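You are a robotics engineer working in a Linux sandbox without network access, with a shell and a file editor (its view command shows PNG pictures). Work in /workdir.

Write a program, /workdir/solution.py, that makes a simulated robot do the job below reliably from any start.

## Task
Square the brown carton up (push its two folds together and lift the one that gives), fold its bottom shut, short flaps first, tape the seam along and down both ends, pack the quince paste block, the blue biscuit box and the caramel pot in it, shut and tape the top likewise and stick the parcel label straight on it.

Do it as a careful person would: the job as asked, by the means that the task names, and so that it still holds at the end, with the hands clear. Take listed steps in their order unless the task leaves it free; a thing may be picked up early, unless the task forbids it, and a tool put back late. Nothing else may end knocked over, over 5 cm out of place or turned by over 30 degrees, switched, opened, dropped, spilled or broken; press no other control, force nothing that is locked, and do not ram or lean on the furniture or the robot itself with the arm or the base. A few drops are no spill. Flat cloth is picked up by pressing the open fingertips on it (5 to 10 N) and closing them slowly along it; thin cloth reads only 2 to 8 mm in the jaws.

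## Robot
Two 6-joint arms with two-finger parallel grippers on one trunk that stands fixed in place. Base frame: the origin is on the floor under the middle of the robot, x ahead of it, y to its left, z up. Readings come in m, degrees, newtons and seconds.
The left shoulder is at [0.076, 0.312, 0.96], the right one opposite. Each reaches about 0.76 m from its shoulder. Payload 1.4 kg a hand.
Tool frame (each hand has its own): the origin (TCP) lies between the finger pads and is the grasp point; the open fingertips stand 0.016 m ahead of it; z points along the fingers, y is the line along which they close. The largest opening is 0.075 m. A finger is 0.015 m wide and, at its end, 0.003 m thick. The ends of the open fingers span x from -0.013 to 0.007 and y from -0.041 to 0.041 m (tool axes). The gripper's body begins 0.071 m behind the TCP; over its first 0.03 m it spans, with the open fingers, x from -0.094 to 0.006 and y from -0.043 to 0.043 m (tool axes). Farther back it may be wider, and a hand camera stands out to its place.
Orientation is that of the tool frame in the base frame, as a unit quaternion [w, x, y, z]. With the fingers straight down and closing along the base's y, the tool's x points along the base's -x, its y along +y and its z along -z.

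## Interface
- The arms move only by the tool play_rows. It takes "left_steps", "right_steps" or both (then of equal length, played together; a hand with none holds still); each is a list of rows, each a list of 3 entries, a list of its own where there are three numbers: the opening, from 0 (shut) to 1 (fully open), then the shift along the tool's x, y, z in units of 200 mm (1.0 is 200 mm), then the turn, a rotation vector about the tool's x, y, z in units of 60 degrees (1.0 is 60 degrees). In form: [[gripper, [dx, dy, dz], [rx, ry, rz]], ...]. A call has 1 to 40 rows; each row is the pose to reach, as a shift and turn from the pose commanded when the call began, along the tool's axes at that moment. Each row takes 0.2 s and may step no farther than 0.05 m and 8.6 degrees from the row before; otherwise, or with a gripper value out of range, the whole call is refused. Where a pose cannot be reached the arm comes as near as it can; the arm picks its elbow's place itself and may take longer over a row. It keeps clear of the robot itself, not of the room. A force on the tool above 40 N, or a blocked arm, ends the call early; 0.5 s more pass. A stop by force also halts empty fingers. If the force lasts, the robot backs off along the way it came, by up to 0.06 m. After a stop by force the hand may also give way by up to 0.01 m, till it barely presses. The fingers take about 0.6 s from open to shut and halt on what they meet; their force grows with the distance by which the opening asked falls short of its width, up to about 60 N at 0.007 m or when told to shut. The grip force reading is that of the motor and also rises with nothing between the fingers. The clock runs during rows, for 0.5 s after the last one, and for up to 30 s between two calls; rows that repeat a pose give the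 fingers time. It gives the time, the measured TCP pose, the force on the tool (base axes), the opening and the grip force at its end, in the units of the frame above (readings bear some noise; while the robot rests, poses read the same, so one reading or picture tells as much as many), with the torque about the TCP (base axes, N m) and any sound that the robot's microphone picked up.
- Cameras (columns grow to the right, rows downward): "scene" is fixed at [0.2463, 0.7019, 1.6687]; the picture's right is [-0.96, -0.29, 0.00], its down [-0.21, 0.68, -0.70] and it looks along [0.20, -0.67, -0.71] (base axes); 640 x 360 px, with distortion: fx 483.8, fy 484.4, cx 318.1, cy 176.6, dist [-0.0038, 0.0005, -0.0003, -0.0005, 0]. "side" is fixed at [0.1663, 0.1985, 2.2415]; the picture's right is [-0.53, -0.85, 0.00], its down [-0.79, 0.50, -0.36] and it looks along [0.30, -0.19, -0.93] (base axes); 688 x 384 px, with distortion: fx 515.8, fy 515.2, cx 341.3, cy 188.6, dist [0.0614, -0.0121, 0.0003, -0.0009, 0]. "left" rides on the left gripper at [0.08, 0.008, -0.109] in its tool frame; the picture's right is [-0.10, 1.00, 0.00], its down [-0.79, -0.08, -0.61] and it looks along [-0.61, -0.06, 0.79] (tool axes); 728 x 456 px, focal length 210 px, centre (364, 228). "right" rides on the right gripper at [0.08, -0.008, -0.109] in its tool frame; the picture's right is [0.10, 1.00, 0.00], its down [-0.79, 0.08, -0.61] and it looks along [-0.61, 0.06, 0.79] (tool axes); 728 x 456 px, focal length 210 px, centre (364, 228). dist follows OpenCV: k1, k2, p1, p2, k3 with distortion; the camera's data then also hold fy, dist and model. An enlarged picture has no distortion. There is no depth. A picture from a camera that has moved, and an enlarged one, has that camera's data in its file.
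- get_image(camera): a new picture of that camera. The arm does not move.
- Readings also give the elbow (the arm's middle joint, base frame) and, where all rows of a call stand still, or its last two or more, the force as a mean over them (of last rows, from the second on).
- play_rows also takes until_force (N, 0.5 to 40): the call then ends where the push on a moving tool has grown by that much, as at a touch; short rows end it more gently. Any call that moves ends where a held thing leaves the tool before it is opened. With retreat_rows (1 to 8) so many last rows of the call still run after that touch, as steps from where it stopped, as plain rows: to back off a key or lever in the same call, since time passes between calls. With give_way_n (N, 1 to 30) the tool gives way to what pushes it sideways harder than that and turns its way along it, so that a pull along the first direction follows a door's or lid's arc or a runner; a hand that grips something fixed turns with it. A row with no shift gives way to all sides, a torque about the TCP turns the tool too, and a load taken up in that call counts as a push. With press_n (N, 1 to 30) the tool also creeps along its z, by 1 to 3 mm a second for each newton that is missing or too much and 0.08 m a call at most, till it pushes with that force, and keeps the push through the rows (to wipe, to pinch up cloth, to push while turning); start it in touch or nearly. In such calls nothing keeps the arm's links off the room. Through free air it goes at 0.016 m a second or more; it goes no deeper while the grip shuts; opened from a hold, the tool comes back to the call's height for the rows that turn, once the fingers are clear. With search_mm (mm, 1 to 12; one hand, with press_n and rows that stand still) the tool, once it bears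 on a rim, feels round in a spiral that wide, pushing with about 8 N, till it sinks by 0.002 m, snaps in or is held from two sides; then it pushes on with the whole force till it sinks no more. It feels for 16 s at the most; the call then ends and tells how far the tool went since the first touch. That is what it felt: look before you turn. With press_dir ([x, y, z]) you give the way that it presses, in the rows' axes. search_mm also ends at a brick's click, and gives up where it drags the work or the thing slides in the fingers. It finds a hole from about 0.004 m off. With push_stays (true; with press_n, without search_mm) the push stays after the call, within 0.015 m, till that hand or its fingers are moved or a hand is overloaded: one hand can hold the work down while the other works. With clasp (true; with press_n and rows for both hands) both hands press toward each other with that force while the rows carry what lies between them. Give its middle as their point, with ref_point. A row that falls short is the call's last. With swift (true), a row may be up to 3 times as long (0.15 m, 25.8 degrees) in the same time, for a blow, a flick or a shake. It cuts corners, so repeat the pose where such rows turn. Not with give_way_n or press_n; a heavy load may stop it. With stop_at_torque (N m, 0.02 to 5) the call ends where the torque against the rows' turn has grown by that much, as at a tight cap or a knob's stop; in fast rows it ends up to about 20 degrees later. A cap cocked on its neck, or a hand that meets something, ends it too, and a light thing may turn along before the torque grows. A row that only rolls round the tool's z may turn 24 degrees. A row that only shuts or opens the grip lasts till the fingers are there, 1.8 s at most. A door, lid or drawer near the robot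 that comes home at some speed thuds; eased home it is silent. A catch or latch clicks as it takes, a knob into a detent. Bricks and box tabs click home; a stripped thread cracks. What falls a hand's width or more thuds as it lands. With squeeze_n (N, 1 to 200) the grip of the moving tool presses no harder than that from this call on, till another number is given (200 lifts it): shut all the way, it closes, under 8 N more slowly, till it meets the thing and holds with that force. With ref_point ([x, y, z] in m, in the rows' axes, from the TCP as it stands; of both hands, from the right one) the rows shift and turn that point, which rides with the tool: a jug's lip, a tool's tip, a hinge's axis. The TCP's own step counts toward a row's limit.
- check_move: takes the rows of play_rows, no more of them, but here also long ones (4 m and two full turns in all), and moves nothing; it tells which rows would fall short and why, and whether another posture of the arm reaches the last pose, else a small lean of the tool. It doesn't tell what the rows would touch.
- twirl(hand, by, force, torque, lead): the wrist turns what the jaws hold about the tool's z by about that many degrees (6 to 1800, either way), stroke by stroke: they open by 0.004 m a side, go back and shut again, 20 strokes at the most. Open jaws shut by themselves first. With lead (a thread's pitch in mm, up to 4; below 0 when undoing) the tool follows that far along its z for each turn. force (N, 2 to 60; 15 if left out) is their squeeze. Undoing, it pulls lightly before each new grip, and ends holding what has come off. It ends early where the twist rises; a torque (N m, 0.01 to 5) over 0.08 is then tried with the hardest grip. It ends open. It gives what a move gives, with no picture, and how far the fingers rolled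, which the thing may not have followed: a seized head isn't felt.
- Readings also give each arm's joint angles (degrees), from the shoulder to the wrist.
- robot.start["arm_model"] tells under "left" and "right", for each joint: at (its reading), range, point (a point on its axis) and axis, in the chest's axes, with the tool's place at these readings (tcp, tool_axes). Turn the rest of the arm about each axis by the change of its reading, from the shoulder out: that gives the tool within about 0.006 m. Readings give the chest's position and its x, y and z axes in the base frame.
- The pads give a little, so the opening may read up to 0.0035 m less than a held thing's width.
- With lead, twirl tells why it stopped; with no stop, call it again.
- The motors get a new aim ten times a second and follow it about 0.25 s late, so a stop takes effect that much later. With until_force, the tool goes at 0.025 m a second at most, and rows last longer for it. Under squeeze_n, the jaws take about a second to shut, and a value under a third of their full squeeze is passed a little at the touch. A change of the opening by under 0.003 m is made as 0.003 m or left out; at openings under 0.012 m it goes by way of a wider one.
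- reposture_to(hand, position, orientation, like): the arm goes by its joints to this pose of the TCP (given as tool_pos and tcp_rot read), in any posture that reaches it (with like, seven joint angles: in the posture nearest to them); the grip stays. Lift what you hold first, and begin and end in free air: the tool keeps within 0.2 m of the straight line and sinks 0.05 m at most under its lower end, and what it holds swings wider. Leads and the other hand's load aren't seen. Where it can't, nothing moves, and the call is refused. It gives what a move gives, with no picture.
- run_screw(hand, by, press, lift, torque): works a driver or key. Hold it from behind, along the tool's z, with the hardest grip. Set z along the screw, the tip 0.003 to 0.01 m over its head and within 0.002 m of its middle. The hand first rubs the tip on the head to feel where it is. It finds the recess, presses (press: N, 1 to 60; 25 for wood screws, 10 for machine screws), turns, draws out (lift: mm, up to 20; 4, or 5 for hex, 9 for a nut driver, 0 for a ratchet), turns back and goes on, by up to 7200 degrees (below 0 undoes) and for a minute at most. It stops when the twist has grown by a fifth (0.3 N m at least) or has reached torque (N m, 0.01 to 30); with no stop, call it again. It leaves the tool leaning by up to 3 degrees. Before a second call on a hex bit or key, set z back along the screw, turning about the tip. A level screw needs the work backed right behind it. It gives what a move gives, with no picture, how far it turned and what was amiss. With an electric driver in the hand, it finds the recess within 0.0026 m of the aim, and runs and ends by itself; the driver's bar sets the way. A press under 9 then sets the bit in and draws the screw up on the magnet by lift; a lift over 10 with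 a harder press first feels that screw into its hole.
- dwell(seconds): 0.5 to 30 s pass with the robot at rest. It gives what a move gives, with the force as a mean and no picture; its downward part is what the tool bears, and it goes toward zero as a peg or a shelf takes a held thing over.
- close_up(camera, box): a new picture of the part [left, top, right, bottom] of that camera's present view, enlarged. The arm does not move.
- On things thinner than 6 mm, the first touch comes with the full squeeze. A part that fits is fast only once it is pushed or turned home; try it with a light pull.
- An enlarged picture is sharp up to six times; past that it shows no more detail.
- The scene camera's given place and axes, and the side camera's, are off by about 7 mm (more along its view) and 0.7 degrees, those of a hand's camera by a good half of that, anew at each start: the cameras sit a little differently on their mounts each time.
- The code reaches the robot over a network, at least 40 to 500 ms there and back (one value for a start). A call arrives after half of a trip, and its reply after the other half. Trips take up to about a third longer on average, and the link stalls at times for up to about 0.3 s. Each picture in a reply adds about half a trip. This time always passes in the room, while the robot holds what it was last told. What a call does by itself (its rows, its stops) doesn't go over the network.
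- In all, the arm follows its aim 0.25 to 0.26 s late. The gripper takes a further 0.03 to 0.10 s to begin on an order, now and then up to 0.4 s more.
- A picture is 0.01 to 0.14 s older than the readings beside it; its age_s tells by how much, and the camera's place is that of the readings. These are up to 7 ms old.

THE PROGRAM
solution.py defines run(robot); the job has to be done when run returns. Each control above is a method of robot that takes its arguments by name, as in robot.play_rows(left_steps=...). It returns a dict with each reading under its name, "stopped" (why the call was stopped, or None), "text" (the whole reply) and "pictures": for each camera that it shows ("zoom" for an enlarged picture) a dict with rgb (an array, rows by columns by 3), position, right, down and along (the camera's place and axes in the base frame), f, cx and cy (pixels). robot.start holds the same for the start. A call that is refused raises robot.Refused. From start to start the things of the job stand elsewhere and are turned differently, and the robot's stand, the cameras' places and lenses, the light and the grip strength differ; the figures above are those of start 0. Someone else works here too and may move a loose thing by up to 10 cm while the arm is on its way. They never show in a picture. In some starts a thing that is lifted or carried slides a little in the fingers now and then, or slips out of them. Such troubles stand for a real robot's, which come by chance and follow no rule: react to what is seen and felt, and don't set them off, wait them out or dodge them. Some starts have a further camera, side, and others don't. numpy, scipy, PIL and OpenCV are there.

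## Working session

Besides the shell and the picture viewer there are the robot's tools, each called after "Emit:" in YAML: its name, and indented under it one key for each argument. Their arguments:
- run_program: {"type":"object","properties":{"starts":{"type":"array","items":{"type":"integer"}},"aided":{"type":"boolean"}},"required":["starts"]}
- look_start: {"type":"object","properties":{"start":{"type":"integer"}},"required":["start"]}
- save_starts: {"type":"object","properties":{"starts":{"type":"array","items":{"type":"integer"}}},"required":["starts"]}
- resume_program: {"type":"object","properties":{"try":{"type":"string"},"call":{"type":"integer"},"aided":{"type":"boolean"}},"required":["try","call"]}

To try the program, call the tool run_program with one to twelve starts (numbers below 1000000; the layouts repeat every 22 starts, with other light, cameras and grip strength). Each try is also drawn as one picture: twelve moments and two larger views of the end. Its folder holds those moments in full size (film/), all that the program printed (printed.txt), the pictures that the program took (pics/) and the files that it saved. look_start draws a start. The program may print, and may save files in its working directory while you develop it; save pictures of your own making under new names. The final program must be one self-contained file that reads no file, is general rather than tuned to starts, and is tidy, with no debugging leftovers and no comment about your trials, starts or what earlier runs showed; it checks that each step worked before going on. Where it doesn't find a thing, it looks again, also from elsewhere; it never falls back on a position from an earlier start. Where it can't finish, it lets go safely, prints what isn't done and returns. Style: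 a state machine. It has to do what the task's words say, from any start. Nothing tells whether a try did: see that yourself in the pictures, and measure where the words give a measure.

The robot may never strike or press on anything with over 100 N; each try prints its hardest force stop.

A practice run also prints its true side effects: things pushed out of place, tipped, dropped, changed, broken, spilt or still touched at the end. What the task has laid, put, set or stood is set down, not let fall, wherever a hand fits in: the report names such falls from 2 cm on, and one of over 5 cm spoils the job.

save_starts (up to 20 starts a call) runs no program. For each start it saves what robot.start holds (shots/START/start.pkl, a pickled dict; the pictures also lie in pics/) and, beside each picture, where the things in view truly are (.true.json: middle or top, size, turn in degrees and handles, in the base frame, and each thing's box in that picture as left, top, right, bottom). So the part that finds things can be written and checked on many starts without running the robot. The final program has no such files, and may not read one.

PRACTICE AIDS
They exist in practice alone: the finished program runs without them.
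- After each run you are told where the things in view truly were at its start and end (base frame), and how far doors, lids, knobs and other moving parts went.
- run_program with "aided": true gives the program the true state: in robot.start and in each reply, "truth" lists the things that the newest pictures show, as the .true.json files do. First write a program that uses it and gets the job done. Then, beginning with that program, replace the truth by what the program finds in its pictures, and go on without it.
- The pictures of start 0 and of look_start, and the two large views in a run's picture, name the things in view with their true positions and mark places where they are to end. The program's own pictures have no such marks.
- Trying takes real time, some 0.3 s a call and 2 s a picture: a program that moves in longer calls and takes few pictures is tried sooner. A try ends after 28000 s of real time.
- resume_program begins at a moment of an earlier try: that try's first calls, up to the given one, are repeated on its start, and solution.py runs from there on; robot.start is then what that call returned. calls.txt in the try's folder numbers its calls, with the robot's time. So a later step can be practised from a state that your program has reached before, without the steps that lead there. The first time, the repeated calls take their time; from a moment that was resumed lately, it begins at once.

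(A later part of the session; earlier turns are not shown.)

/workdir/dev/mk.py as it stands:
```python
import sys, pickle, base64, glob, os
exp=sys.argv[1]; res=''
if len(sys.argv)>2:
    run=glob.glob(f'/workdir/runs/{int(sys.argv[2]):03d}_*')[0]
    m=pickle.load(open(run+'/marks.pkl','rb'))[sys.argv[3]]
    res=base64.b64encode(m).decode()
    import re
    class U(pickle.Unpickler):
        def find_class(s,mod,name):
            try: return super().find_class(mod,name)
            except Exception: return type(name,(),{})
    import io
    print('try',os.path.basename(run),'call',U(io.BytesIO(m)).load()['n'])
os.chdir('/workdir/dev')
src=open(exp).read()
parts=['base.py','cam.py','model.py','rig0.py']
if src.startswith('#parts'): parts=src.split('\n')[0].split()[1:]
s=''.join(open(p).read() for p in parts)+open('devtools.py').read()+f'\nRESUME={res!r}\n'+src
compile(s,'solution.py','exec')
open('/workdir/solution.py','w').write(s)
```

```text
truly, at the start (base frame, m): brown carton middle [0.541, -0.153, 0.742], turned -90.0 degrees; quince paste block middle [0.768, 0.151, 0.758], turned 88.0 degrees; brown carton inside top [0.496, -0.153, 0.813], turned -90.0 degrees; blue biscuit box middle [0.496, 0.056, 0.761], turned -56.0 degrees; caramel pot middle [0.485, 0.167, 0.764], turned -101.0 degrees; parcel label middle [0.756, -0.034, 0.815], turned -100.0 degrees; brown carton left bottom flap middle [0.458, -0.118, 0.748], turned to 0.0 degrees (shut 90.0, open 0.0); brown carton front bottom flap middle [0.454, -0.153, 0.742], turned to 0.0 degrees (shut 90.0, open 0.0); brown carton back bottom flap middle [0.455, -0.293, 0.751], turned to 0.0 degrees (shut 90.0, open 0.0); brown carton left wall middle [0.541, -0.118, 0.748], turned to 2.0 degrees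 (shut 90.0, open 0.0); brown carton back wall middle [0.541, -0.293, 0.751], turned to 178.0 degrees (shut 90.0, open 0.0); brown carton left top flap middle [0.623, -0.117, 0.748], turned to 0.0 degrees (shut 90.0, open 0.0); brown carton front top flap middle [0.627, -0.152, 0.742], turned to 0.0 degrees (shut 90.0, open 0.0)
truly, at the end (base frame, m): brown carton middle [0.451, 0.011, 0.792], turned 42.0 degrees; quince paste block middle [0.516, -0.027, 0.806], turned 42.0 degrees; brown carton inside top [0.499, -0.042, 0.748], turned 42.0 degrees; parcel label middle [0.482, -0.019, 0.845], turned -46.0 degrees; brown carton left top flap middle [0.447, -0.09, 0.839], turned to 89.9 degrees (shut 90.0, open 0.0); brown carton front top flap middle [0.475, -0.015, 0.843], turned to 90.2 degrees (shut 90.0, open 0.0); brown carton left wall middle [0.42, -0.114, 0.792], turned to 89.8 degrees (shut 90.0, open 0.0); brown carton right top flap middle [0.552, 0.006, 0.839], turned to 89.9 degrees (shut 90.0, open 0.0); brown carton back top flap middle [0.524, -0.069, 0.843], turned to 90.2 degrees (shut 90.0, open 0.0); brown carton right wall middle [0.579, 0.03, 0.792], turned to 89.8 degrees (shut 90.0, open 0.0)
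truly, parts that move: brown carton left bottom flap turns from 90 (shut) to 0 (open) degrees: 0 at the start, 0 to 118.1 on the way, 89.7 at the end; brown carton front bottom flap turns from 90 (shut) to 0 (open) degrees: 0 at the start, -0.8 to 90.4 on the way, 90 at the end; brown carton back bottom flap turns from 90 (shut) to 0 (open) degrees: 0 at the start, -12.1 to 90.3 on the way, 90 at the end; brown carton left wall turns from 90 (shut) to 0 (open) degrees: 2 at the start, 2 to 135 on the way, 89.8 at the end; brown carton back wall turns from 90 (shut) to 0 (open) degrees: 178 at the start, 45 to 178 on the way, 90.2 at the end; brown carton left top flap turns from 90 (shut) to 0 (open) degrees: 0 at the start, -73.1 to 117.9 on the way, 89.9 at the end; brown carton front top flap turns from 90 (shut) to 0 (open) degrees: 0 at the start, -23.6 to 90.3 on the way, 90.2 at the end; brown carton back top flap turns from 90 (shut) to 0 (open) degrees: 0 at the start, -12.4 to 90.4 on the way, 90.2 at the end
!286[stopped in row 10 (right hand): the held thing left the tool] !468[stopped in row 10 (left hand): the held thing left the tool;] !602[stopped in row 8 (right hand): the held thing left the tool;] 27 8

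start 119: the program ran to its end; ended at 1401 s after 883 calls; force stops 0; side effects: none; picture: runs/118_start119/film.png
truly, at the start (base frame, m): brown carton middle [0.526, -0.291, 0.742], turned -65.0 degrees; quince paste block middle [0.567, -0.072, 0.758], turned 159.0 degrees; brown carton inside top [0.485, -0.31, 0.813], turned -65.0 degrees; blue biscuit box middle [0.532, 0.201, 0.761], turned -177.0 degrees; caramel pot middle [0.506, 0.053, 0.764], turned 170.0 degrees; parcel label middle [0.722, 0.013, 0.815], turned -65.0 degrees; brown carton left bottom flap middle [0.436, -0.294, 0.748], turned to 0.0 degrees (shut 90.0, open 0.0); brown carton front bottom flap middle [0.448, -0.328, 0.742], turned to 0.0 degrees (shut 90.0, open 0.0); brown carton left wall middle [0.511, -0.259, 0.748], turned to 2.0 degrees (shut 90.0, open 0.0); brown carton left top flap middle [0.585, -0.224, 0.748], turned to 0.0 degrees (shut 90.0, open 0.0); brown carton back bottom flap middle [0.507, -0.454, 0.751], turned to 0.0 degrees (shut 90.0, open 0.0); brown carton front top flap middle [0.604, -0.254, 0.742], turned to 0.0 degrees (shut 90.0, open 0.0); brown carton back wall middle [0.585, -0.418, 0.751], turned to 178.0 degrees (shut 90.0, open 0.0)
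truly, at the end (base frame, m): brown carton middle [0.462, 0.025, 0.792], turned 46.0 degrees; quince paste block middle [0.538, -0.002, 0.807], turned 46.0 degrees; brown carton inside top [0.513, -0.025, 0.748], turned 46.0 degrees; blue biscuit box middle [0.534, -0.007, 0.768], turned 45.0 degrees; caramel pot middle [0.468, -0.076, 0.771], turned -164.0 degrees; parcel label middle [0.495, -0.004, 0.845], turned -44.0 degrees; brown carton front top flap middle [0.487, 0.0, 0.843], turned to 90.2 degrees (shut 90.0, open 0.0); brown carton left top flap middle [0.464, -0.076, 0.839], turned to 89.9 degrees (shut 90.0, open 0.0); brown carton right top flap middle [0.563, 0.026, 0.839], turned to 89.9 degrees (shut 90.0, open 0.0); brown carton left wall middle [0.439, -0.102, 0.792], turned to 89.8 degrees (shut 90.0, open 0.0); brown carton right wall middle [0.588, 0.052, 0.792], turned to 89.8 degrees (shut 90.0, open 0.0); brown carton back top flap middle [0.539, -0.05, 0.843], turned to 90.2 degrees (shut 90.0, open 0.0); brown carton front bottom flap middle [0.487, 0.0, 0.742], turned to 90.0 degrees (shut 90.0, open 0.0)
truly, parts that move: brown carton left bottom flap turns from 90 (shut) to 0 (open) degrees: 0 at the start, 0 to 118 on the way, 89.7 at the end; brown carton front bottom flap turns from 90 (shut) to 0 (open) degrees: 0 at the start, -0.8 to 90.4 on the way, 90 at the end; brown carton left wall turns from 90 (shut) to 0 (open) degrees: 2 at the start, 2 to 135 on the way, 89.8 at the end; brown carton left top flap turns from 90 (shut) to 0 (open) degrees: 0 at the start, -73.9 to 116.7 on the way, 89.9 at the end; brown carton back bottom flap turns from 90 (shut) to 0 (open) degrees: 0 at the start, -11.2 to 90.4 on the way, 90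 at the end; brown carton front top flap turns from 90 (shut) to 0 (open) degrees: 0 at the start, -22.2 to 90.4 on the way, 90.2 at the end; brown carton back wall turns from 90 (shut) to 0 (open) degrees: 178 at the start, 45 to 178 on the way, 90.2 at the end; brown carton back top flap turns from 90 (shut) to 0 (open) degrees: 0 at the start, -13.4 to 90.4 on the way, 90.2 at the end
!52[stopped in row 13 (left hand): the held thing left the tool;] !607[the gun has slipped] !683[the carton gives way under the roller] 30 8

start 120: the program ran to its end; ended at 1070 s after 626 calls; force stops 1, the hardest at 40 N; side effects: none; picture: runs/118_start120/film.png
truly, at the start (base frame, m): brown carton middle [0.455, -0.154, 0.742], turned -81.0 degrees; quince paste block middle [0.459, 0.045, 0.758], turned -88.0 degrees; brown carton inside top [0.411, -0.161, 0.813], turned -81.0 degrees; blue biscuit box middle [0.495, 0.232, 0.761], turned -64.0 degrees; caramel pot middle [0.326, 0.126, 0.764], turned -66.0 degrees; parcel label middle [0.642, 0.044, 0.815], turned -95.0 degrees; brown carton left bottom flap middle [0.368, -0.133, 0.748], turned to 0.0 degrees (shut 90.0, open 0.0); brown carton front bottom flap middle [0.37, -0.168, 0.742], turned to 0.0 degrees (shut 90.0, open 0.0); brown carton left wall middle [0.45, -0.119, 0.748], turned to 2.0 degrees (shut 90.0, open 0.0); brown carton back bottom flap middle [0.393, -0.306, 0.751], turned to 0.0 degrees (shut 90.0, open 0.0); brown carton right bottom flap middle [0.403, -0.34, 0.744], turned to -0.0 degrees (shut 90.0, open 0.0); brown carton back wall middle [0.478, -0.292, 0.751], turned to 178.0 degrees (shut 90.0, open 0.0); brown carton left top flap middle [0.531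, -0.106, 0.748], turned to 0.0 degrees (shut 90.0, open 0.0); brown carton right wall middle [0.484, -0.327, 0.744], turned to 2.0 degrees (shut 90.0, open 0.0); brown carton front top flap middle [0.541, -0.14, 0.742], turned to 0.0 degrees (shut 90.0, open 0.0); brown carton back top flap middle [0.563, -0.278, 0.751], turned to 0.0 degrees (shut 90.0, open 0.0)
truly, at the end (base frame, m): brown carton middle [0.508, -0.103, 0.792], turned -10.0 degrees; parcel label middle [0.642, 0.044, 0.815], turned -95.0 degrees; brown carton left top flap middle [0.426, -0.161, 0.839], turned to 89.9 degrees (shut 90.0, open 0.0); brown carton back top flap middle [0.49, -0.209, 0.843], turned to 90.2 degrees (shut 90.0, open 0.0); brown carton back wall middle [0.483, -0.244, 0.792], turned to 90.4 degrees (shut 90.0, open 0.0); brown carton left wall middle [0.391, -0.154, 0.792], turned to 89.6 degrees (shut 90.0, open 0.0); brown carton front top flap middle [0.502, -0.138, 0.843], turned to 90.2 degrees (shut 90.0, open 0.0); brown carton right top flap middle [0.566, -0.186, 0.839], turned to 89.9 degrees (shut 90.0, open 0.0); brown carton right wall middle [0.601, -0.192, 0.792], turned to 89.6 degrees (shut 90.0, open 0.0); red tape gun middle [0.633, -0.274, 0.769], turned -129.0 degrees
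truly, parts that move: brown carton left bottom flap turns from 90 (shut) to 0 (open) degrees: 0 at the start, 0 to 117.3 on the way, 89.7 at the end; brown carton front bottom flap turns from 90 (shut) to 0 (open) degrees: 0 at the start, -1.1 to 90.4 on the way, 90 at the end; brown carton left wall turns from 90 (shut) to 0 (open) degrees: 2 at the start, 2 to 135 on the way, 89.6 at the end; brown carton back bottom flap turns from 90 (shut) to 0 (open) degrees: 0 at the start, -12.4 to 90.4 on the way, 90 at the end; brown carton right bottom flap turns from 90 (shut) to 0 (open) degrees: -0 at the start, -0 to 117.7 on the way, 89.7 at the end; brown carton back wall turns from 90 (shut) to 0 (open) degrees: 178 at the start, 45 to 178 on the way, 90.4 at the end; brown carton left top flap turns from 90 (shut) to 0 (open) degrees: 0 at the start, -73.6 to 117.7 on the way, 89.9 at the end; brown carton right wall turns from 90 (shut) to 0 (open) degrees: 2 at the start, 2 to 135 on the way, 89.6 at the end
!515[the gun has slipped] !544[stopped in row 1 (right hand): the force on the tool passed ] !566[the tape gun is not in the jaws] !589[the tape gun is not in the jaws] !612[the tape gun is not in the jaws] 28 6

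start 121: the program ran to its end; ended at 938 s after 716 calls; force stops 0; side effects: none; picture: runs/118_start121/film.png
truly, at the start (base frame, m): brown carton middle [0.486, -0.162, 0.742], turned -90.0 degrees; quince paste block middle [0.439, 0.041, 0.758], turned -58.0 degrees; brown carton inside top [0.441, -0.161, 0.813], turned -90.0 degrees; blue biscuit box middle [0.517, 0.211, 0.761], turned 54.0 degrees; caramel pot middle [0.538, 0.083, 0.764], turned 161.0 degrees; parcel label middle [0.696, 0.039, 0.815], turned -100.0 degrees; brown carton left bottom flap middle [0.404, -0.126, 0.748], turned to 0.0 degrees (shut 90.0, open 0.0); brown carton front bottom flap middle [0.399, -0.161, 0.742], turned to 0.0 degrees (shut 90.0, open 0.0); brown carton back bottom flap middle [0.399, -0.301, 0.751], turned to 0.0 degrees (shut 90.0, open 0.0); brown carton left wall middle [0.486, -0.127, 0.748], turned to 2.0 degrees (shut 90.0, open 0.0); brown carton right bottom flap middle [0.402, -0.336, 0.744], turned to -0.0 degrees (shut 90.0, open 0.0); brown carton back wall middle [0.485, -0.302, 0.751], turned to 178.0 degrees (shut 90.0, open 0.0); brown carton left top flap middle [0.568, -0.127, 0.748], turned to 0.0 degrees (shut 90.0, open 0.0); brown carton right wall middle [0.485, -0.337, 0.744], turned to 2.0 degrees (shut 90.0, open 0.0); brown carton front top flap middle [0.572, -0.162, 0.742], turned to 0.0 degrees (shut 90.0, open 0.0); brown carton back top flap middle [0.571, -0.302, 0.751], turned to 0.0 degrees (shut 90.0, open 0.0)
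truly, at the end (base frame, m): brown carton middle [0.489, -0.104, 0.792], turned -11.0 degrees; quince paste block middle [0.494, -0.178, 0.806], turned 169.0 degrees; parcel label middle [0.696, 0.039, 0.815], turned -100.0 degrees; brown carton back top flap middle [0.469, -0.217, 0.865], turned to 51.8 degrees (shut 90.0, open 0.0); brown carton left top flap middle [0.407, -0.161, 0.841], turned to 87.0 degrees (shut 90.0, open 0.0); brown carton back wall middle [0.464, -0.245, 0.792], turned to 90.5 degrees (shut 90.0, open 0.0); brown carton front top flap middle [0.484, -0.13, 0.866], turned to 49.8 degrees (shut 90.0, open 0.0); brown carton left wall middle [0.372, -0.154, 0.792], turned to 89.5 degrees (shut 90.0, open 0.0); brown carton right top flap middle [0.546, -0.188, 0.841], turned to 87.2 degrees (shut 90.0, open 0.0); brown carton left bottom flap middle [0.407, -0.161, 0.745], turned to 89.7 degrees (shut 90.0, open 0.0); brown carton back bottom flap middle [0.47, -0.21, 0.742], turned to 90.0 degrees (shut 90.0, open 0.0); brown carton right wall middle [0.581, -0.194, 0.792], turned to 89.5 degrees (shut 90.0, open 0.0)
truly, parts that move: brown carton left bottom flap turns from 90 (shut) to 0 (open) degrees: 0 at the start, 0 to 117.6 on the way, 89.7 at the end; brown carton front bottom flap turns from 90 (shut) to 0 (open) degrees: 0 at the start, -1.2 to 90.4 on the way, 90 at the end; brown carton back bottom flap turns from 90 (shut) to 0 (open) degrees: 0 at the start, -12.2 to 90.4 on the way, 90 at the end; brown carton left wall turns from 90 (shut) to 0 (open) degrees: 2 at the start, 2 to 135 on the way, 89.5 at the end; brown carton right bottom flap turns from 90 (shut) to 0 (open) degrees: -0 at the start, -0 to 115.5 on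 the way, 89.7 at the end; brown carton back wall turns from 90 (shut) to 0 (open) degrees: 178 at the start, 45 to 178 on the way, 90.5 at the end; brown carton left top flap turns from 90 (shut) to 0 (open) degrees: 0 at the start, -73.5 to 117.5 on the way, 87 at the end; brown carton right wall turns from 90 (shut) to 0 (open) degrees: 2 at the start, 2 to 135 on the way, 89.5 at the end
!462[the gun has slipped] !510[the tape gun is not to be seen] !558[the tape gun is not to be seen] !606[the tape gun is not to be seen] !654[the tape gun is not to be seen] !702[the tape gun is not to be seen] 29 6

start 122: the program ran to its end; ended at 1059 s after 622 calls; force stops 0; side effects: none; picture: runs/118_start122/film.png
truly, at the start (base frame, m): brown carton middle [0.411, -0.28, 0.742], turned -92.0 degrees; quince paste block middle [0.375, -0.099, 0.758], turned 145.0 degrees; brown carton inside top [0.367, -0.279, 0.813], turned -92.0 degrees; blue biscuit box middle [0.512, -0.082, 0.761], turned -44.0 degrees; caramel pot middle [0.483, 0.109, 0.764], turned -102.0 degrees; parcel label middle [0.651, -0.144, 0.815], turned -88.0 degrees; brown carton left bottom flap middle [0.33, -0.242, 0.748], turned to 0.0 degrees (shut 90.0, open 0.0); brown carton front bottom flap middle [0.325, -0.277, 0.742], turned to 0.0 degrees (shut 90.0, open 0.0); brown carton left wall middle [0.413, -0.245, 0.748], turned to 2.0 degrees (shut 90.0, open 0.0); brown carton back bottom flap middle [0.32, -0.417, 0.751], turned to 0.0 degrees (shut 90.0, open 0.0); brown carton back wall middle [0.406, -0.42, 0.751], turned to 178.0 degrees (shut 90.0, open 0.0); brown carton right bottom flap middle [0.322, -0.452, 0.744], turned to -0.0 degrees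 (shut 90.0, open 0.0); brown carton left top flap middle [0.495, -0.248, 0.748], turned to 0.0 degrees (shut 90.0, open 0.0); brown carton front top flap middle [0.498, -0.284, 0.742], turned to 0.0 degrees (shut 90.0, open 0.0); brown carton right wall middle [0.405, -0.455, 0.744], turned to 2.0 degrees (shut 90.0, open 0.0); brown carton back top flap middle [0.492, -0.423, 0.751], turned to 0.0 degrees (shut 90.0, open 0.0)
truly, at the end (base frame, m): brown carton middle [0.503, -0.191, 0.792], turned -20.0 degrees; quince paste block middle [0.497, -0.265, 0.806], turned -19.0 degrees; brown carton inside top [0.478, -0.259, 0.748], turned -20.0 degrees; blue biscuit box middle [0.502, -0.266, 0.767], turned 161.0 degrees; caramel pot middle [0.419, -0.239, 0.771], turned 180.0 degrees; parcel label middle [0.488, -0.234, 0.845], turned -109.0 degrees; brown carton left top flap middle [0.412, -0.235, 0.839], turned to 89.8 degrees (shut 90.0, open 0.0); brown carton back top flap middle [0.467, -0.293, 0.843], turned to 90.2 degrees (shut 90.0, open 0.0); brown carton front top flap middle [0.49, -0.225, 0.843], turned to 90.2 degrees (shut 90.0, open 0.0); brown carton left wall middle [0.378, -0.223, 0.792], turned to 89.3 degrees (shut 90.0, open 0.0); brown carton back wall middle [0.455, -0.327, 0.792], turned to 90.7 degrees (shut 90.0, open 0.0); brown carton right top flap middle [0.546, -0.283, 0.839], turned to 89.8 degrees (shut 90.0, open 0.0); brown carton left bottom flap middle [0.412, -0.235, 0.745], turned to 89.7 degrees (shut 90.0, open 0.0); brown carton back bottom flap middle [0.467, -0.294, 0.742], turned to 90.0 degrees (shut 90.0, open 0.0); brown carton right wall middle [0.58, -0.295, 0.792], turned to 89.3 degrees (shut 90.0, open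 0.0); brown carton front bottom flap middle [0.49, -0.225, 0.742], turned to 90.0 degrees (shut 90.0, open 0.0)
truly, parts that move: brown carton left bottom flap turns from 90 (shut) to 0 (open) degrees: 0 at the start, 0 to 118 on the way, 89.7 at the end; brown carton front bottom flap turns from 90 (shut) to 0 (open) degrees: 0 at the start, -14.8 to 90.4 on the way, 90 at the end; brown carton left wall turns from 90 (shut) to 0 (open) degrees: 2 at the start, 2 to 135 on the way, 89.3 at the end; brown carton back bottom flap turns from 90 (shut) to 0 (open) degrees: 0 at the start, -12.9 to 90.4 on the way, 90 at the end; brown carton back wall turns from 90 (shut) to 0 (open) degrees: 178 at the start, 45 to 178 on the way, 90.7 at the end; brown carton right bottom flap turns from 90 (shut) to 0 (open) degrees: -0 at the start, -0 to 117.3 on the way, 89.7 at the end; brown carton left top flap turns from 90 (shut) to 0 (open) degrees: 0 at the start, -71.3 to 117.7 on the way, 89.8 at the end; brown carton front top flap turns from 90 (shut) to 0 (open) degrees: 0 at the start, -19.8 to 90.4 on the way, 90.2 at the end
!190[the carton has moved] 24 8

start 123: the program ran to its end; ended at 1038 s after 595 calls; force stops 0; side effects: none; picture: runs/118_start123/film.png
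truly, at the start (base frame, m): brown carton middle [0.475, -0.08, 0.742], turned -90.0 degrees; quince paste block middle [0.361, 0.182, 0.758], turned -178.0 degrees; brown carton inside top [0.43, -0.08, 0.813], turned -90.0 degrees; blue biscuit box middle [0.61, 0.275, 0.761], turned -114.0 degrees; caramel pot middle [0.45, 0.358, 0.764], turned 125.0 degrees; parcel label middle [0.665, 0.11, 0.815], turned -90.0 degrees; brown carton left bottom flap middle [0.393, -0.045, 0.748], turned to 0.0 degrees (shut 90.0, open 0.0); brown carton front bottom flap middle [0.389, -0.08, 0.742], turned to 0.0 degrees (shut 90.0, open 0.0); brown carton back bottom flap middle [0.389, -0.22, 0.751], turned to 0.0 degrees (shut 90.0, open 0.0); brown carton left wall middle [0.475, -0.045, 0.748], turned to 2.0 degrees (shut 90.0, open 0.0); brown carton right bottom flap middle [0.393, -0.255, 0.744], turned to -0.0 degrees (shut 90.0, open 0.0); brown carton back wall middle [0.475, -0.22, 0.751], turned to 178.0 degrees (shut 90.0, open 0.0); brown carton left top flap middle [0.557, -0.045, 0.748], turned to 0.0 degrees (shut 90.0, open 0.0); brown carton right wall middle [0.475, -0.255, 0.744], turned to 2.0 degrees (shut 90.0, open 0.0); brown carton front top flap middle [0.561, -0.08, 0.742], turned to 0.0 degrees (shut 90.0, open 0.0); brown carton back top flap middle [0.561, -0.22, 0.751], turned to 0.0 degrees (shut 90.0, open 0.0)
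truly, at the end (base frame, m): brown carton middle [0.497, -0.115, 0.792], turned -9.0 degrees; quince paste block middle [0.503, -0.188, 0.806], turned -9.0 degrees; brown carton inside top [0.485, -0.186, 0.748], turned -9.0 degrees; blue biscuit box middle [0.51, -0.192, 0.767], turned -9.0 degrees; caramel pot middle [0.417, -0.177, 0.771], turned 7.0 degrees; parcel label middle [0.489, -0.159, 0.845], turned -100.0 degrees; brown carton left top flap middle [0.415, -0.174, 0.839], turned to 89.9 degrees (shut 90.0, open 0.0); brown carton back top flap middle [0.479, -0.222, 0.843], turned to 90.2 degrees (shut 90.0, open 0.0); brown carton back wall middle [0.473, -0.257, 0.792], turned to 90.1 degrees (shut 90.0, open 0.0); brown carton left wall middle [0.38, -0.169, 0.792], turned to 89.9 degrees (shut 90.0, open 0.0); brown carton front top flap middle [0.491, -0.15, 0.843], turned to 90.2 degrees (shut 90.0, open 0.0); brown carton right top flap middle [0.555, -0.198, 0.839], turned to 89.9 degrees (shut 90.0, open 0.0); brown carton left bottom flap middle [0.415, -0.174, 0.745], turned to 89.7 degrees (shut 90.0, open 0.0); red tape gun middle [0.508, -0.479, 0.769], turned 8.0 degrees; brown carton right wall middle [0.59, -0.204, 0.792], turned to 89.9 degrees (shut 90.0, open 0.0); brown carton front bottom flap middle [0.491, -0.15, 0.742], turned to 90.0 degrees (shut 90.0, open 0.0)
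truly, parts that move: brown carton left bottom flap turns from 90 (shut) to 0 (open) degrees: 0 at the start, 0 to 117.5 on the way, 89.7 at the end; brown carton front bottom flap turns from 90 (shut) to 0 (open) degrees: 0 at the start, -1.6 to 90.4 on the way, 90 at the end; brown carton back bottom flap turns from 90 (shut) to 0 (open) degrees: 0 at the start, -12.1 to 90.4 on the way, 90.2 at the end; brown carton left wall turns from 90 (shut) to 0 (open) degrees: 2 at the start, 2 to 135 on the way, 89.9 at the end; brown carton right bottom flap turns from 90 (shut) to 0 (open) degrees: -0 at the start, -0 to 117 on the way, 89.7 at the end; brown carton back wall turns from 90 (shut) to 0 (open) degrees: 178 at the start, 45 to 178 on the way, 90.1 at the end; brown carton left top flap turns from 90 (shut) to 0 (open) degrees: 0 at the start, -80.7 to 117.3 on the way, 89.9 at the end; brown carton right wall turns from 90 (shut) to 0 (open) degrees: 2 at the start, 2 to 135 on the way, 89.9 at the end
!353[stopped in row 6 (left hand): the held thing left the tool; ] 23 8
```

```bash
cd /workdir/runs; for s in 120 121 119; do echo "=== $s"; grep -n -B7 -A9 "^tape: the gun has slipped" 118_start$s/log.txt | cut -c1-900; done
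```

```text
=== 120
99-   goods c(-66,-3,-72)y-36 t0 b(29,1,-75)y0 t3 q(20,1,-37)y0 t3
100-MARK tape502 t892
101- slid (-4.4,0.7,-3.2) 8 -2.2 a-0 [[73. 11.]] R(222,-362,122)T(220,-360,125,-125,-118,89)
102- slid (0.0,0.0,0.0) 0 0.0 a-0 [[ 0. 16.]] R(123,-146,41)T(172,-158,-89,97,-8,27)
103-
104-   at trouble L p(335,273,1067) e(1,1,-3) 0.2d F(0,-0,-0) o0.0 | R p(488,-331,1053) e(-2,-2,-19) 4.9d F(3,-4,-1) o28.8
105- T: sq89.6 bb=90 bt=90 ft=90 lb=90 lt=90 rt=90 p(499,-174,792) x(-0.00,0.00,1.00) y(-0.98,0.17,-0.00)
106:tape: the gun has slipped
107-   taped (1.0,1.0,1.0,1.0,1.0,1.0,1.0,1.0,1.0,1.0,0.0,1.0)
108-   box (499,-174,-10,90,90,90,90,90) e (-4,-2,0,-0,2,-8,-1,0)  a0.96
109-   goods c(-66,-3,-72)y-36 t0 b(29,0,-75)y-0 t3 q(20,1,-37)y-0 t3
110-MARK tape529 t928
111-   [544 play_rows] stopped in row 1 (right hand): the force on the tool passed its limit at 40 N (the readings are from after the stop)
112-
113-   at trouble L p(333,272,1068) e(-0,0,-0) 0.0d F(0,-0,1) o15.0 | R p(664,-223,815) e(0,-0,0) 0.0d F(-2,0,0) o37.5
114- T: sq89.6 bt=90 ft=90 lt=90 rb=90 rt=90 p(498,-174,792) x(0.00,-0.00,1.00) y(-0.99,0.17,0.00)
115-tape: stopped in row 1 (right hand): the force on the tool passed its limit at 40 N (the readings are from after the stop); the commanded pose is now the measured one
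=== 121
89-   confirm (0,5,1) 0.82
90-   hold (-59,-6,8)
91-   [459 play_rows] heard: thud | stopped in row 5 (right hand): the held thing left the tool
92- slid (0.0,0.0,0.0) 0 0.0 a-0 [[ 0. 39.]] R(155,17,-3)(?)
93-
94-   at trouble L p(419,-177,861) e(77,-105,132) 32.9d F(0,-2,24) o28.6 | R p(617,-201,1042) e(-0,-0,2) 0.5d F(-5,2,-0) o0.0
95- T: sq89.5 bb=90 bt=90 fb=90 ft=90 lb=90 lt=90 rb=90 rt=90 p(477,-178,792) x(-0.00,0.00,1.00) y(-0.99,0.16,-0.00)
96:tape: the gun has slipped
97-   taped (0.0,0.0,0.0,0.0,0.0,0.0,0.0,0.0,0.0,0.0,0.0,0.0)
98-   box (477,-174,-11,90,52,87,50,87) e (6,-6,-0,-0,3,-6,1,-5)  a0.97
99-   goods c(-70,-6,-72)y-50 t0 b(27,-2,-76)y-0 t3 q(18,-0,-37)y-0 t3
100-MARK tape476 t744
101-
102-   at trouble L p(343,268,1064) e(2,-1,1) 0.3d F(0,-1,-0) o44.0 | R p(317,-346,1111) e(-0,-1,3) 0.6d F(1,0,2) o56.5
103- T: sq89.5 bb=90 bt=52 ft=50 lb=90 lt=87 rt=87 p(476,-174,792) x(-0.00,0.00,1.00) y(-0.98,0.19,-0.00)
104-tape: the tape gun is not to be seen
105-   taped (0.0,0.0,0.0,0.0,0.0,0.0,0.0,0.0,0.0,0.0,0.0,0.0)
=== 119
108-   box (502,-213,-14,90,49,87,49,87) e (-3,-0,-0,0,0,1,1,-1)  a0.95
109-   goods c(-68,-4,-72)y-30 t0 b(28,-3,-75)y0 t3 q(35,-1,-36)y0 t3
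110-MARK tape581 t953
111- slid (-17.2,1.9,4.3) 2 -4.1 a2 [[10. 75.]] R(317,-358,146)T(313,-374,38,110,133,66)
112-
113-   at trouble L p(332,272,1056) e(1,-1,-3) 0.2d F(0,-0,1) o36.1 | R p(517,-645,958) e(-15,7,-37) 6.8d F(-5,5,-6) o21.8
114- T: sq89.9 bt=49 rt=87 p(502,-214,792) x(0.00,0.00,1.00) y(-0.97,0.25,-0.00)
115:tape: the gun has slipped
116-   taped (0.0,0.0,0.0,0.0,0.0,0.0,0.0,0.0,0.0,0.0,0.0,0.0)
117-   box (502,-213,-14,90,49,87,49,87) e (-4,-0,-0,1,-0,0,1,-1)  a0.95
118-   goods c(-68,-4,-72)y-30 t0 b(28,-3,-75)y0 t3 q(35,-1,-36)y0 t3
119-MARK tape638 t1020
120- slid (-0.0,0.4,-0.5) 0 0.5 a-0 [[52. 10.]] R(318,-364,159)T(317,-377,72,127,149,77)
121- slid (-1.0,-0.0,2.0) 2 -1.9 a1 [[54.  1.]] R(123,-153,28)T(114,-67,40,46,13,-14)
122-   confirm (-0,1,0) 0.93
123-   hold (-60,-5,5)
124- slid (2.2,0.3,-3.5) 0 3.3 a-1 [[59. 20.]] box (-0,-1,1) [[104.  16.]] R(139,-6,-49)T(138,86,-30,78,3,-18)
```

```bash
cd /workdir; ls; ls -d tries/118* runs/118* 2>/dev/null | head -20; cat src/mk.py
```

```text
dev
mont.py
pics
runs
shots
solution.py
solution_113.py
src
src_095
src_100
src_112
src_113
start0
runs/118_start112
runs/118_start113
runs/118_start114
runs/118_start115
runs/118_start116
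runs/118_start117
runs/118_start118
runs/118_start119
runs/118_start120
runs/118_start121
runs/118_start122
runs/118_start123
import zlib, sys, pickle, base64, glob, os, io
exp=sys.argv[1]; res=''
if len(sys.argv)>2:
    a=sys.argv[2].split(':'); run=glob.glob(f'/workdir/runs/{int(a[0]):03d}_'+('start'+a[1] if len(a)>1 else '*'))[0]
    m=pickle.load(open(run+'/marks.pkl','rb'))[sys.argv[3]]
    res=base64.b64encode(m).decode()
    class U(pickle.Unpickler):
        def find_class(s,mod,name):
            try: return super().find_class(mod,name)
            except Exception: return type(name,(),{})
    print('try',os.path.basename(run),'call',U(io.BytesIO(zlib.decompress(m))).load()['n'])
os.chdir('/workdir/src')
s=''.join(open(p).read() for p in sorted(glob.glob('?_*.py')))
if exp!='final': s+=open('devtools.py').read()+f'\nRESUME={res!r}\n'+open(exp).read()+'STOP_AT=%r;TRACE=%r\n'%(os.environ.get('STOP','').split(','),os.environ.get('TRACE','').split(','))
else:
    import re
    s=re.sub(r"(?m)^ *(print\('.*|print\(\)|self\.share = .*)\n",'',s)
compile(s,'solution.py','exec')
open('/workdir/solution.py','w').write(s)
```

```bash
cd /workdir/src; cat j_tape.py
```

```text
# ================================================================ taping

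RIDING = ROLLER + CARD / 2
GUN_BALLS = vec((0, 0, 0, 0.03), (-0.014, 0.02, 0, 0.028), (-0.109, 0.058, 0, 0.06))


def over_seam(x, y, z, toward_heading, pitch):
    return at_point((x, y, z), aim(toward(toward_heading, pitch), -Z), STRAIGHT_EDGE)


def taping_spot(scene):
    """Where both hands can work on the carton, clear of the feeder and well on the table.

    Only at one distance and bearing from its shoulder can the right arm lead the gun from the far wall to the near one."""
    rig, blocks = scene.rig, scene.obstacles(GUN)
    distance, bearing = (0.39, -28) if scene.legs else (0.442, -26)

    def spot(azimuth, nearer):
        return vec(*(arm_base("right") + rig.shift["right"] + (distance - nearer) * toward(azimuth))[:2], azimuth + bearing)

    def merit(x):
        W = rim_frame(x, scene.legs)
        left = rig.comfort("left", W @ on_left_flap(90), W @ over_seam(-0.055, 0, 0, -12, 50))
        gap = min(clearance(W @ gun_at(0.14, -0.045, 80), GUN_BALLS, blocks),
                  clearance(rig.order("right", W @ flap_pinch(42), -8 * Z), SHUT_HAND, [ROBOT_BODY]) - 0.012,
                  *(clearance(T, CARTON_BALLS, blocks) for T in slide_way(scene, x)))
        bars_label = not scene.legs and not label_grasp(scene, x)
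        return min(10, 9 + left / 3, 200 * (scene.support(x) - 0.075), 400 * gap - 3) - abs(x[1] + 0.18) - 5 * bars_label
    return spot(*max(itertools.product(range(0, 37, 2), (0, 0.01, 0.02)), key=lambda way: merit(spot(*way)) - 90 * way[1]))


class Gun:
    """The tape gun in the right hand; moves put its roller at (x, z) over the seam, with the handle at a rise."""

    def __init__(self, scene):
        self.scene, self.rig = scene, scene.rig
        self.mending = min(scene.box[[4, 6]]) > 70      # some tape is on already, and the roller makes no sound on that
        self.grip, self.bias, self.W = GUN_GRIP, np.zeros(3), scene.rim()

    def within_reach(self, place):
        """This place or, if the arm can't take the gun there with the proper grip, one nearer to the shoulder."""
        way = toward(heading(arm_base("right") - place))
        places = [place + distance * way for distance in np.arange(0, 0.25, 0.01)]
        return next((x for x in places if self.rig.comfort("right", on_table(x) @ GUN_ON_TABLE @ GUN_GRIP) > (-21 if x is places[0] else 0)), place)

    def grasp(self, goal=None):
        """Takes the handle as nearly with the proper grip as the arm can where the gun lies, or else at its goal."""
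        def choose(place):
            S = on_table(place if goal is None else goal)
            return on_table(place), inv(S) @ self.rig.eased("right", S @ GUN_ON_TABLE @ GUN_GRIP)
        return take(self.scene, "right", GUN, choose, 0.022, 200)[1]

    def leave(self, place, G):
        """Lowers or slides the gun to a place, lets go of it and sees how it lies."""
        rig, scene, P = self.rig, self.scene, on_table(place) @ G
        rig.move("right", shifted(P, -0.002 * Z), step=0.008)
        rig.jaws(right=0.055)
        rig.move("right", shifted(P, 0.05 * Z), rig.eased("right", shifted(P, 0.16 * Z)), step=0.02)
        scene.places[GUN] = place
        if not scene.see(GUN, [rig.look("right")]):
            scene.seek(GUN)

    def fetch(self):
        rig, scene = self.rig, self.scene
        G, place = self.grasp(), scene.places[GUN]
        if scene.gun_home is None:
            scene.gun_home = place
        if not near(self.within_reach(place), place, 0.005, 1):
            self.leave(self.within_reach(place), G)
            self.grasp()
        scene.put_back["right"] = self.put_back
        rig.load["right"] = (4.5 * Z, apply(inv(GUN_GRIP), (-0.115, 0.05, 0)))
        rig.move("right", *[rig.order("right", shifted(rig.tool("right"), up * Z)) for up in (0.03, 0.1, 0.2)], step=0.02, carrying=True)
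        self.follow()

    def follow(self, *axes):
        """Sees how the gun has slid and swung in the jaws and, along the given axes, where the shut carton stands."""
        view, T = self.rig.look("right"), self.rig.tool("right") @ inv(GUN_GRIP)
        fits = [fit([view], lambda x: [([apply(T, HANDLE_END + x)], (RED,), (OTHER, TOP, WHITE, CARDBOARD, BLUE))],
                    np.zeros(3), (0.015, 0.003, 0.015), (*wide, 15, 8, 4, 3)) for wide in ((), (50, 30))]
        slid, votes = max(fits, key=lambda found: agreement(found[1][0]))
        rim, beyond = (view.project(apply(T, ROLL_RIM + (slid[0], 0, z))) for z in (0, -0.001))
        scale = np.linalg.norm(beyond - rim, axis=1)
        roll = -0.001 * edge_near(view, rim, (beyond - rim) / scale[:, None], 18, (AMBER,), (OTHER, TOP, WHITE, CARDBOARD))[0] / scale
        roller = 1.8 * (np.nanmedian(roll) if np.isfinite(roll).sum() > 4 else 0) - 0.95 * slid[2]
        swing = math.degrees((roller - slid[2]) / HANDLE_END[:, 0].mean())
        print(' slid', fm(1000 * slid, 1), np.isfinite(roll).sum(), '%.1f a%.0f' % (1000 * roller, swing), votes, end='')
        if agreement(votes[0]) < 0.4:
            raise Trouble("the gun has slipped")
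        self.grip = inv(pose((slid[0], 0, roller), rot(Y, swing))) @ GUN_GRIP
        if abs(swing) > 15:
            raise Trouble("the gun has swung in the jaws")
        if axes:
            self.sight(view, sum(axes))

    def sight(self, view, axes):
        boards = apply(inv(self.scene.rim()), standing(self.scene.box, self.scene.legs))
        x, _ = fit([view], lambda x: [(list(apply(self.W @ pose(x[:3], spin(x[3:])), boards)), (CARDBOARD,), (TOP, WHITE))],
                   np.zeros(6), (0.015, 0.015, 0.008, 1.5, 1.5, 4), (20, 12, 6, 3, 3))
        off = apply(pose(x[:3], spin(x[3:])), self.roller()) - self.roller()
        print(' box', fm(1000 * off), _, end='')
        if norm(off) > 0.03:
            raise Trouble("the carton has moved")
        self.W = self.W @ pose(off * axes)

    def order(self, x, z, rise, push=(0, 0), aside=0.0):
        T, roller = self.W @ shifted(gun_at(x, z, rise), self.bias + aside * Y) @ self.grip, inv(self.grip)[:3, 3]
        return self.rig.order("right", T, self.W[:3, :3] @ vec(push[0], 0, push[1]), roller, 1.5)

    def roller(self):
        return (inv(self.W) @ self.rig.tool("right") @ inv(self.grip))[:3, 3]

    def to(self, x, z, rise, push=(0, 0), tries=1, step=0.006, **others):
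        """Moves the roller and learns from where it gets to; along a push, the carton decides where that is."""
        for _ in range(tries):
            self.rig.go({"right": self.order(x, z, rise, push), **others}, step=step, turn=3, carrying=True)
            off = vec(x, 0, z) - self.roller()
            if off[::2] @ np.sign(push) < -0.014:
                raise Trouble("the carton gives way under the roller")
            off *= (not push[0], 1, not push[1])
            print(' %.0f,%.0f' % (1000 * x, 1000 * z) + fm(1000 * self.roller()) + str(self.rig.heard.count('rip')), end='')
            self.bias = np.clip(self.bias + 0.7 * off, -0.035, 0.035)
            if np.abs(off).max() < 0.004:
                break

    def tape_wall(self, x, heights, rise, forces, **others):
        """Presses ever harder on an end wall till the tape is heard to rip off its roll, then rolls it on through the heights."""
        before, inward = self.rig.heard.count("rip"), vec(-np.sign(x), 0)
        for force in forces:
            self.to(x, heights[0], rise, force * inward, **others)
            if self.rig.heard.count("rip") > before or self.mending and force >= 4:
                break
        else:
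            raise Trouble("the tape doesn't stick")
        for more in (1.5, 2.5):
            for z in heights:
                self.to(x, z, rise, np.clip(force + more, 4, forces[-1]) * inward, tries=3)
            if self.mending or self.rig.heard.count("rip") > before + 2:
                break

    def put_back(self):
        rig, scene, home = self.rig, self.scene, self.scene.gun_home
        place, G = self.within_reach(home), GUN_ON_TABLE @ self.grip
        rig.travel(carrying=True, right=rig.order("right", shifted(on_table(place) @ G, 0.16 * Z)))
        rig.move("right", rig.order("right", shifted(on_table(place) @ G, 0.02 * Z)), step=0.02, carrying=True)
        rig.load["right"] = scene.put_back["right"] = None
        self.leave(place, G)
        if not near(place, home, 0.005, 1):
            self.leave(home, self.grasp(home))
        if near(scene.places[GUN], home, 0.025, 15):
            scene.gun_home = None


def hold_seam(scene, force):
    """Presses both long flaps shut with a left fingertip on either side of the seam."""
    rig, W = scene.rig, scene.rim()

    def holding(z, down, ahead=0.0):
        return rig.order("left", W @ over_seam(-0.055, 0, z, -12, 50), ahead * W[:3, 0] - down * Z, STRAIGHT_EDGE)
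    arrive(scene, {"left": 0.066}, left=holding(0.05, 0))
    rig.go(*[{"left": holding(z, down), "width": {"left": width}} for z, down, width in
             ((0.034, 0, 0.06), (0.03, 6, 0.052), (0.022, 12, 0.044), (0.012, 16, 0.036), (0.002, force, 0.03))], step=0.008, turn=4)
    print('   hold', fm(1000 * apply(inv(W) @ rig.tool('left'), STRAIGHT_EDGE)))
    return lambda ahead, z=0.002, down=force: holding(z, down, ahead)


def lay_tape(scene, gun, holding):
    """Rolls the tape up the far wall, along the seam and down the near wall, and cuts it."""
    rig, W, end = scene.rig, scene.rim(), LONG / 2 + CARD + ROLLER
    gun.W, rig.heard = W, []

    def anchor(z, down=0.0, x=0.0, y=0.058, back=0.0):
        return rig.order("left", W @ over_seam(x, y, z, -55, 32), -down * Z - back * W[:3, 0], STRAIGHT_EDGE)

    def roll_top(*places):
        for x in places:
            gun.to(x, RIDING, np.interp(x, (-0.09, 0.02, 0.045, 0.08), (45, 71, 82, 76)), (0, -11))
    rig.move("right", gun.order(0.15, 0.03, 64), gun.order(0.14, -0.04, 80), step=0.02)
    gun.follow(X, Y, Z)
    gun.to(0.13, -0.044, 80, tries=3)
    gun.tape_wall(end, (-0.044, -0.03, -0.014), 80, (4, 6, 8), left=holding(6))
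    gun.W = gun.W @ pose((gun.roller()[0] - end) / 2 * X)
    gun.to(end, -0.012, 80, (-1, 0), step=0.012, left=holding(0))
    gun.to(0.124, 0.022, 78, tries=2)
    gun.to(0.097, 0.022, 76, tries=3)
    roll_top(0.095, 0.08, 0.06, 0.045)
    rig.move("left", holding(0, down=2), holding(0, 0.03, 0), anchor(0.04, x=-0.08, y=0.09), step=0.015)
    rig.move("left", anchor(0.03), anchor(0.002), anchor(0.002, 16), width=0, step=0.015)
    gun.follow(Y)
    roll_top(0.02, -0.01, -0.04, -0.07, -0.089)
    gun.W = shifted(gun.W, np.clip(gun.roller()[2] - RIDING, -0.008, 0.008) * Z)
    gun.bias = vec(-0.003, gun.bias[1] / 2, -0.006)
    gun.to(-0.1, 0.02, 45, step=0.012)
    gun.follow(Y)
    gun.to(-0.129, 0.018, 45)
    gun.to(-0.126, -0.032, 44, tries=2)
    gun.tape_wall(-end, (-0.032, -0.016, -0.035, -0.05), 44, (0.8, 2.5, 4, 5.5, 7), left=anchor(0.002, 18, back=3))
    rig.heard = []
    for rise in (52, 58, 64, 70):
        gun.to(-end, -0.05, rise, (4.5, 0))
        if "snap" in rig.heard:
            break
    rig.go({"right": gun.order(-0.15, -0.04, 55), "left": anchor(0.002)}, {"right": gun.order(-0.14, 0.03, 45), "left": anchor(0.03)},
           {"left": anchor(0.06, x=-0.05, y=0.14)}, step=0.02)
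    rig.move("right", gun.order(0, 0.04, 45, aside=-0.15))


def tape_seam(scene):
    """Fetches the gun, tapes the seam while the left hand holds it shut, and puts the gun back."""
    gun = Gun(scene)
    gun.fetch()
    scene.rig.travel(carrying=True, right=gun.order(0.12, 0.03, 50, aside=-0.15))
    gun.follow()
    holding = hold_seam(scene, 14 if gun.mending else 23)
    scene.box[4:] = SHUT
    lay_tape(scene, gun, holding)
    print()
    gun.put_back()


def taped(scene, views):
    """Whether the pictures show tape all along the seam and down the near end."""
    W, near = scene.rim(), -LONG / 2 - CARD
    places = [(x, CARD / 2) for x in np.linspace(-0.092, 0.092, 10)] + [(near, z) for z in (-0.012, -0.028)]
    shares = []
    for x, z in places:
        patch = apply(W, [[(x, y, z) for y in np.linspace(-0.012, 0.012, 7)]])
        facing = [view for view in views if z > 0 or apply(inv(W), view.T[:3, 3])[0] < near - 0.06]
        shares.append(max((np.mean(colour_at(view, view.project(patch)) == AMBER) for view in facing), default=0))
    print('   taped', fm(shares, 1))
    return min(shares) > 0.5
```

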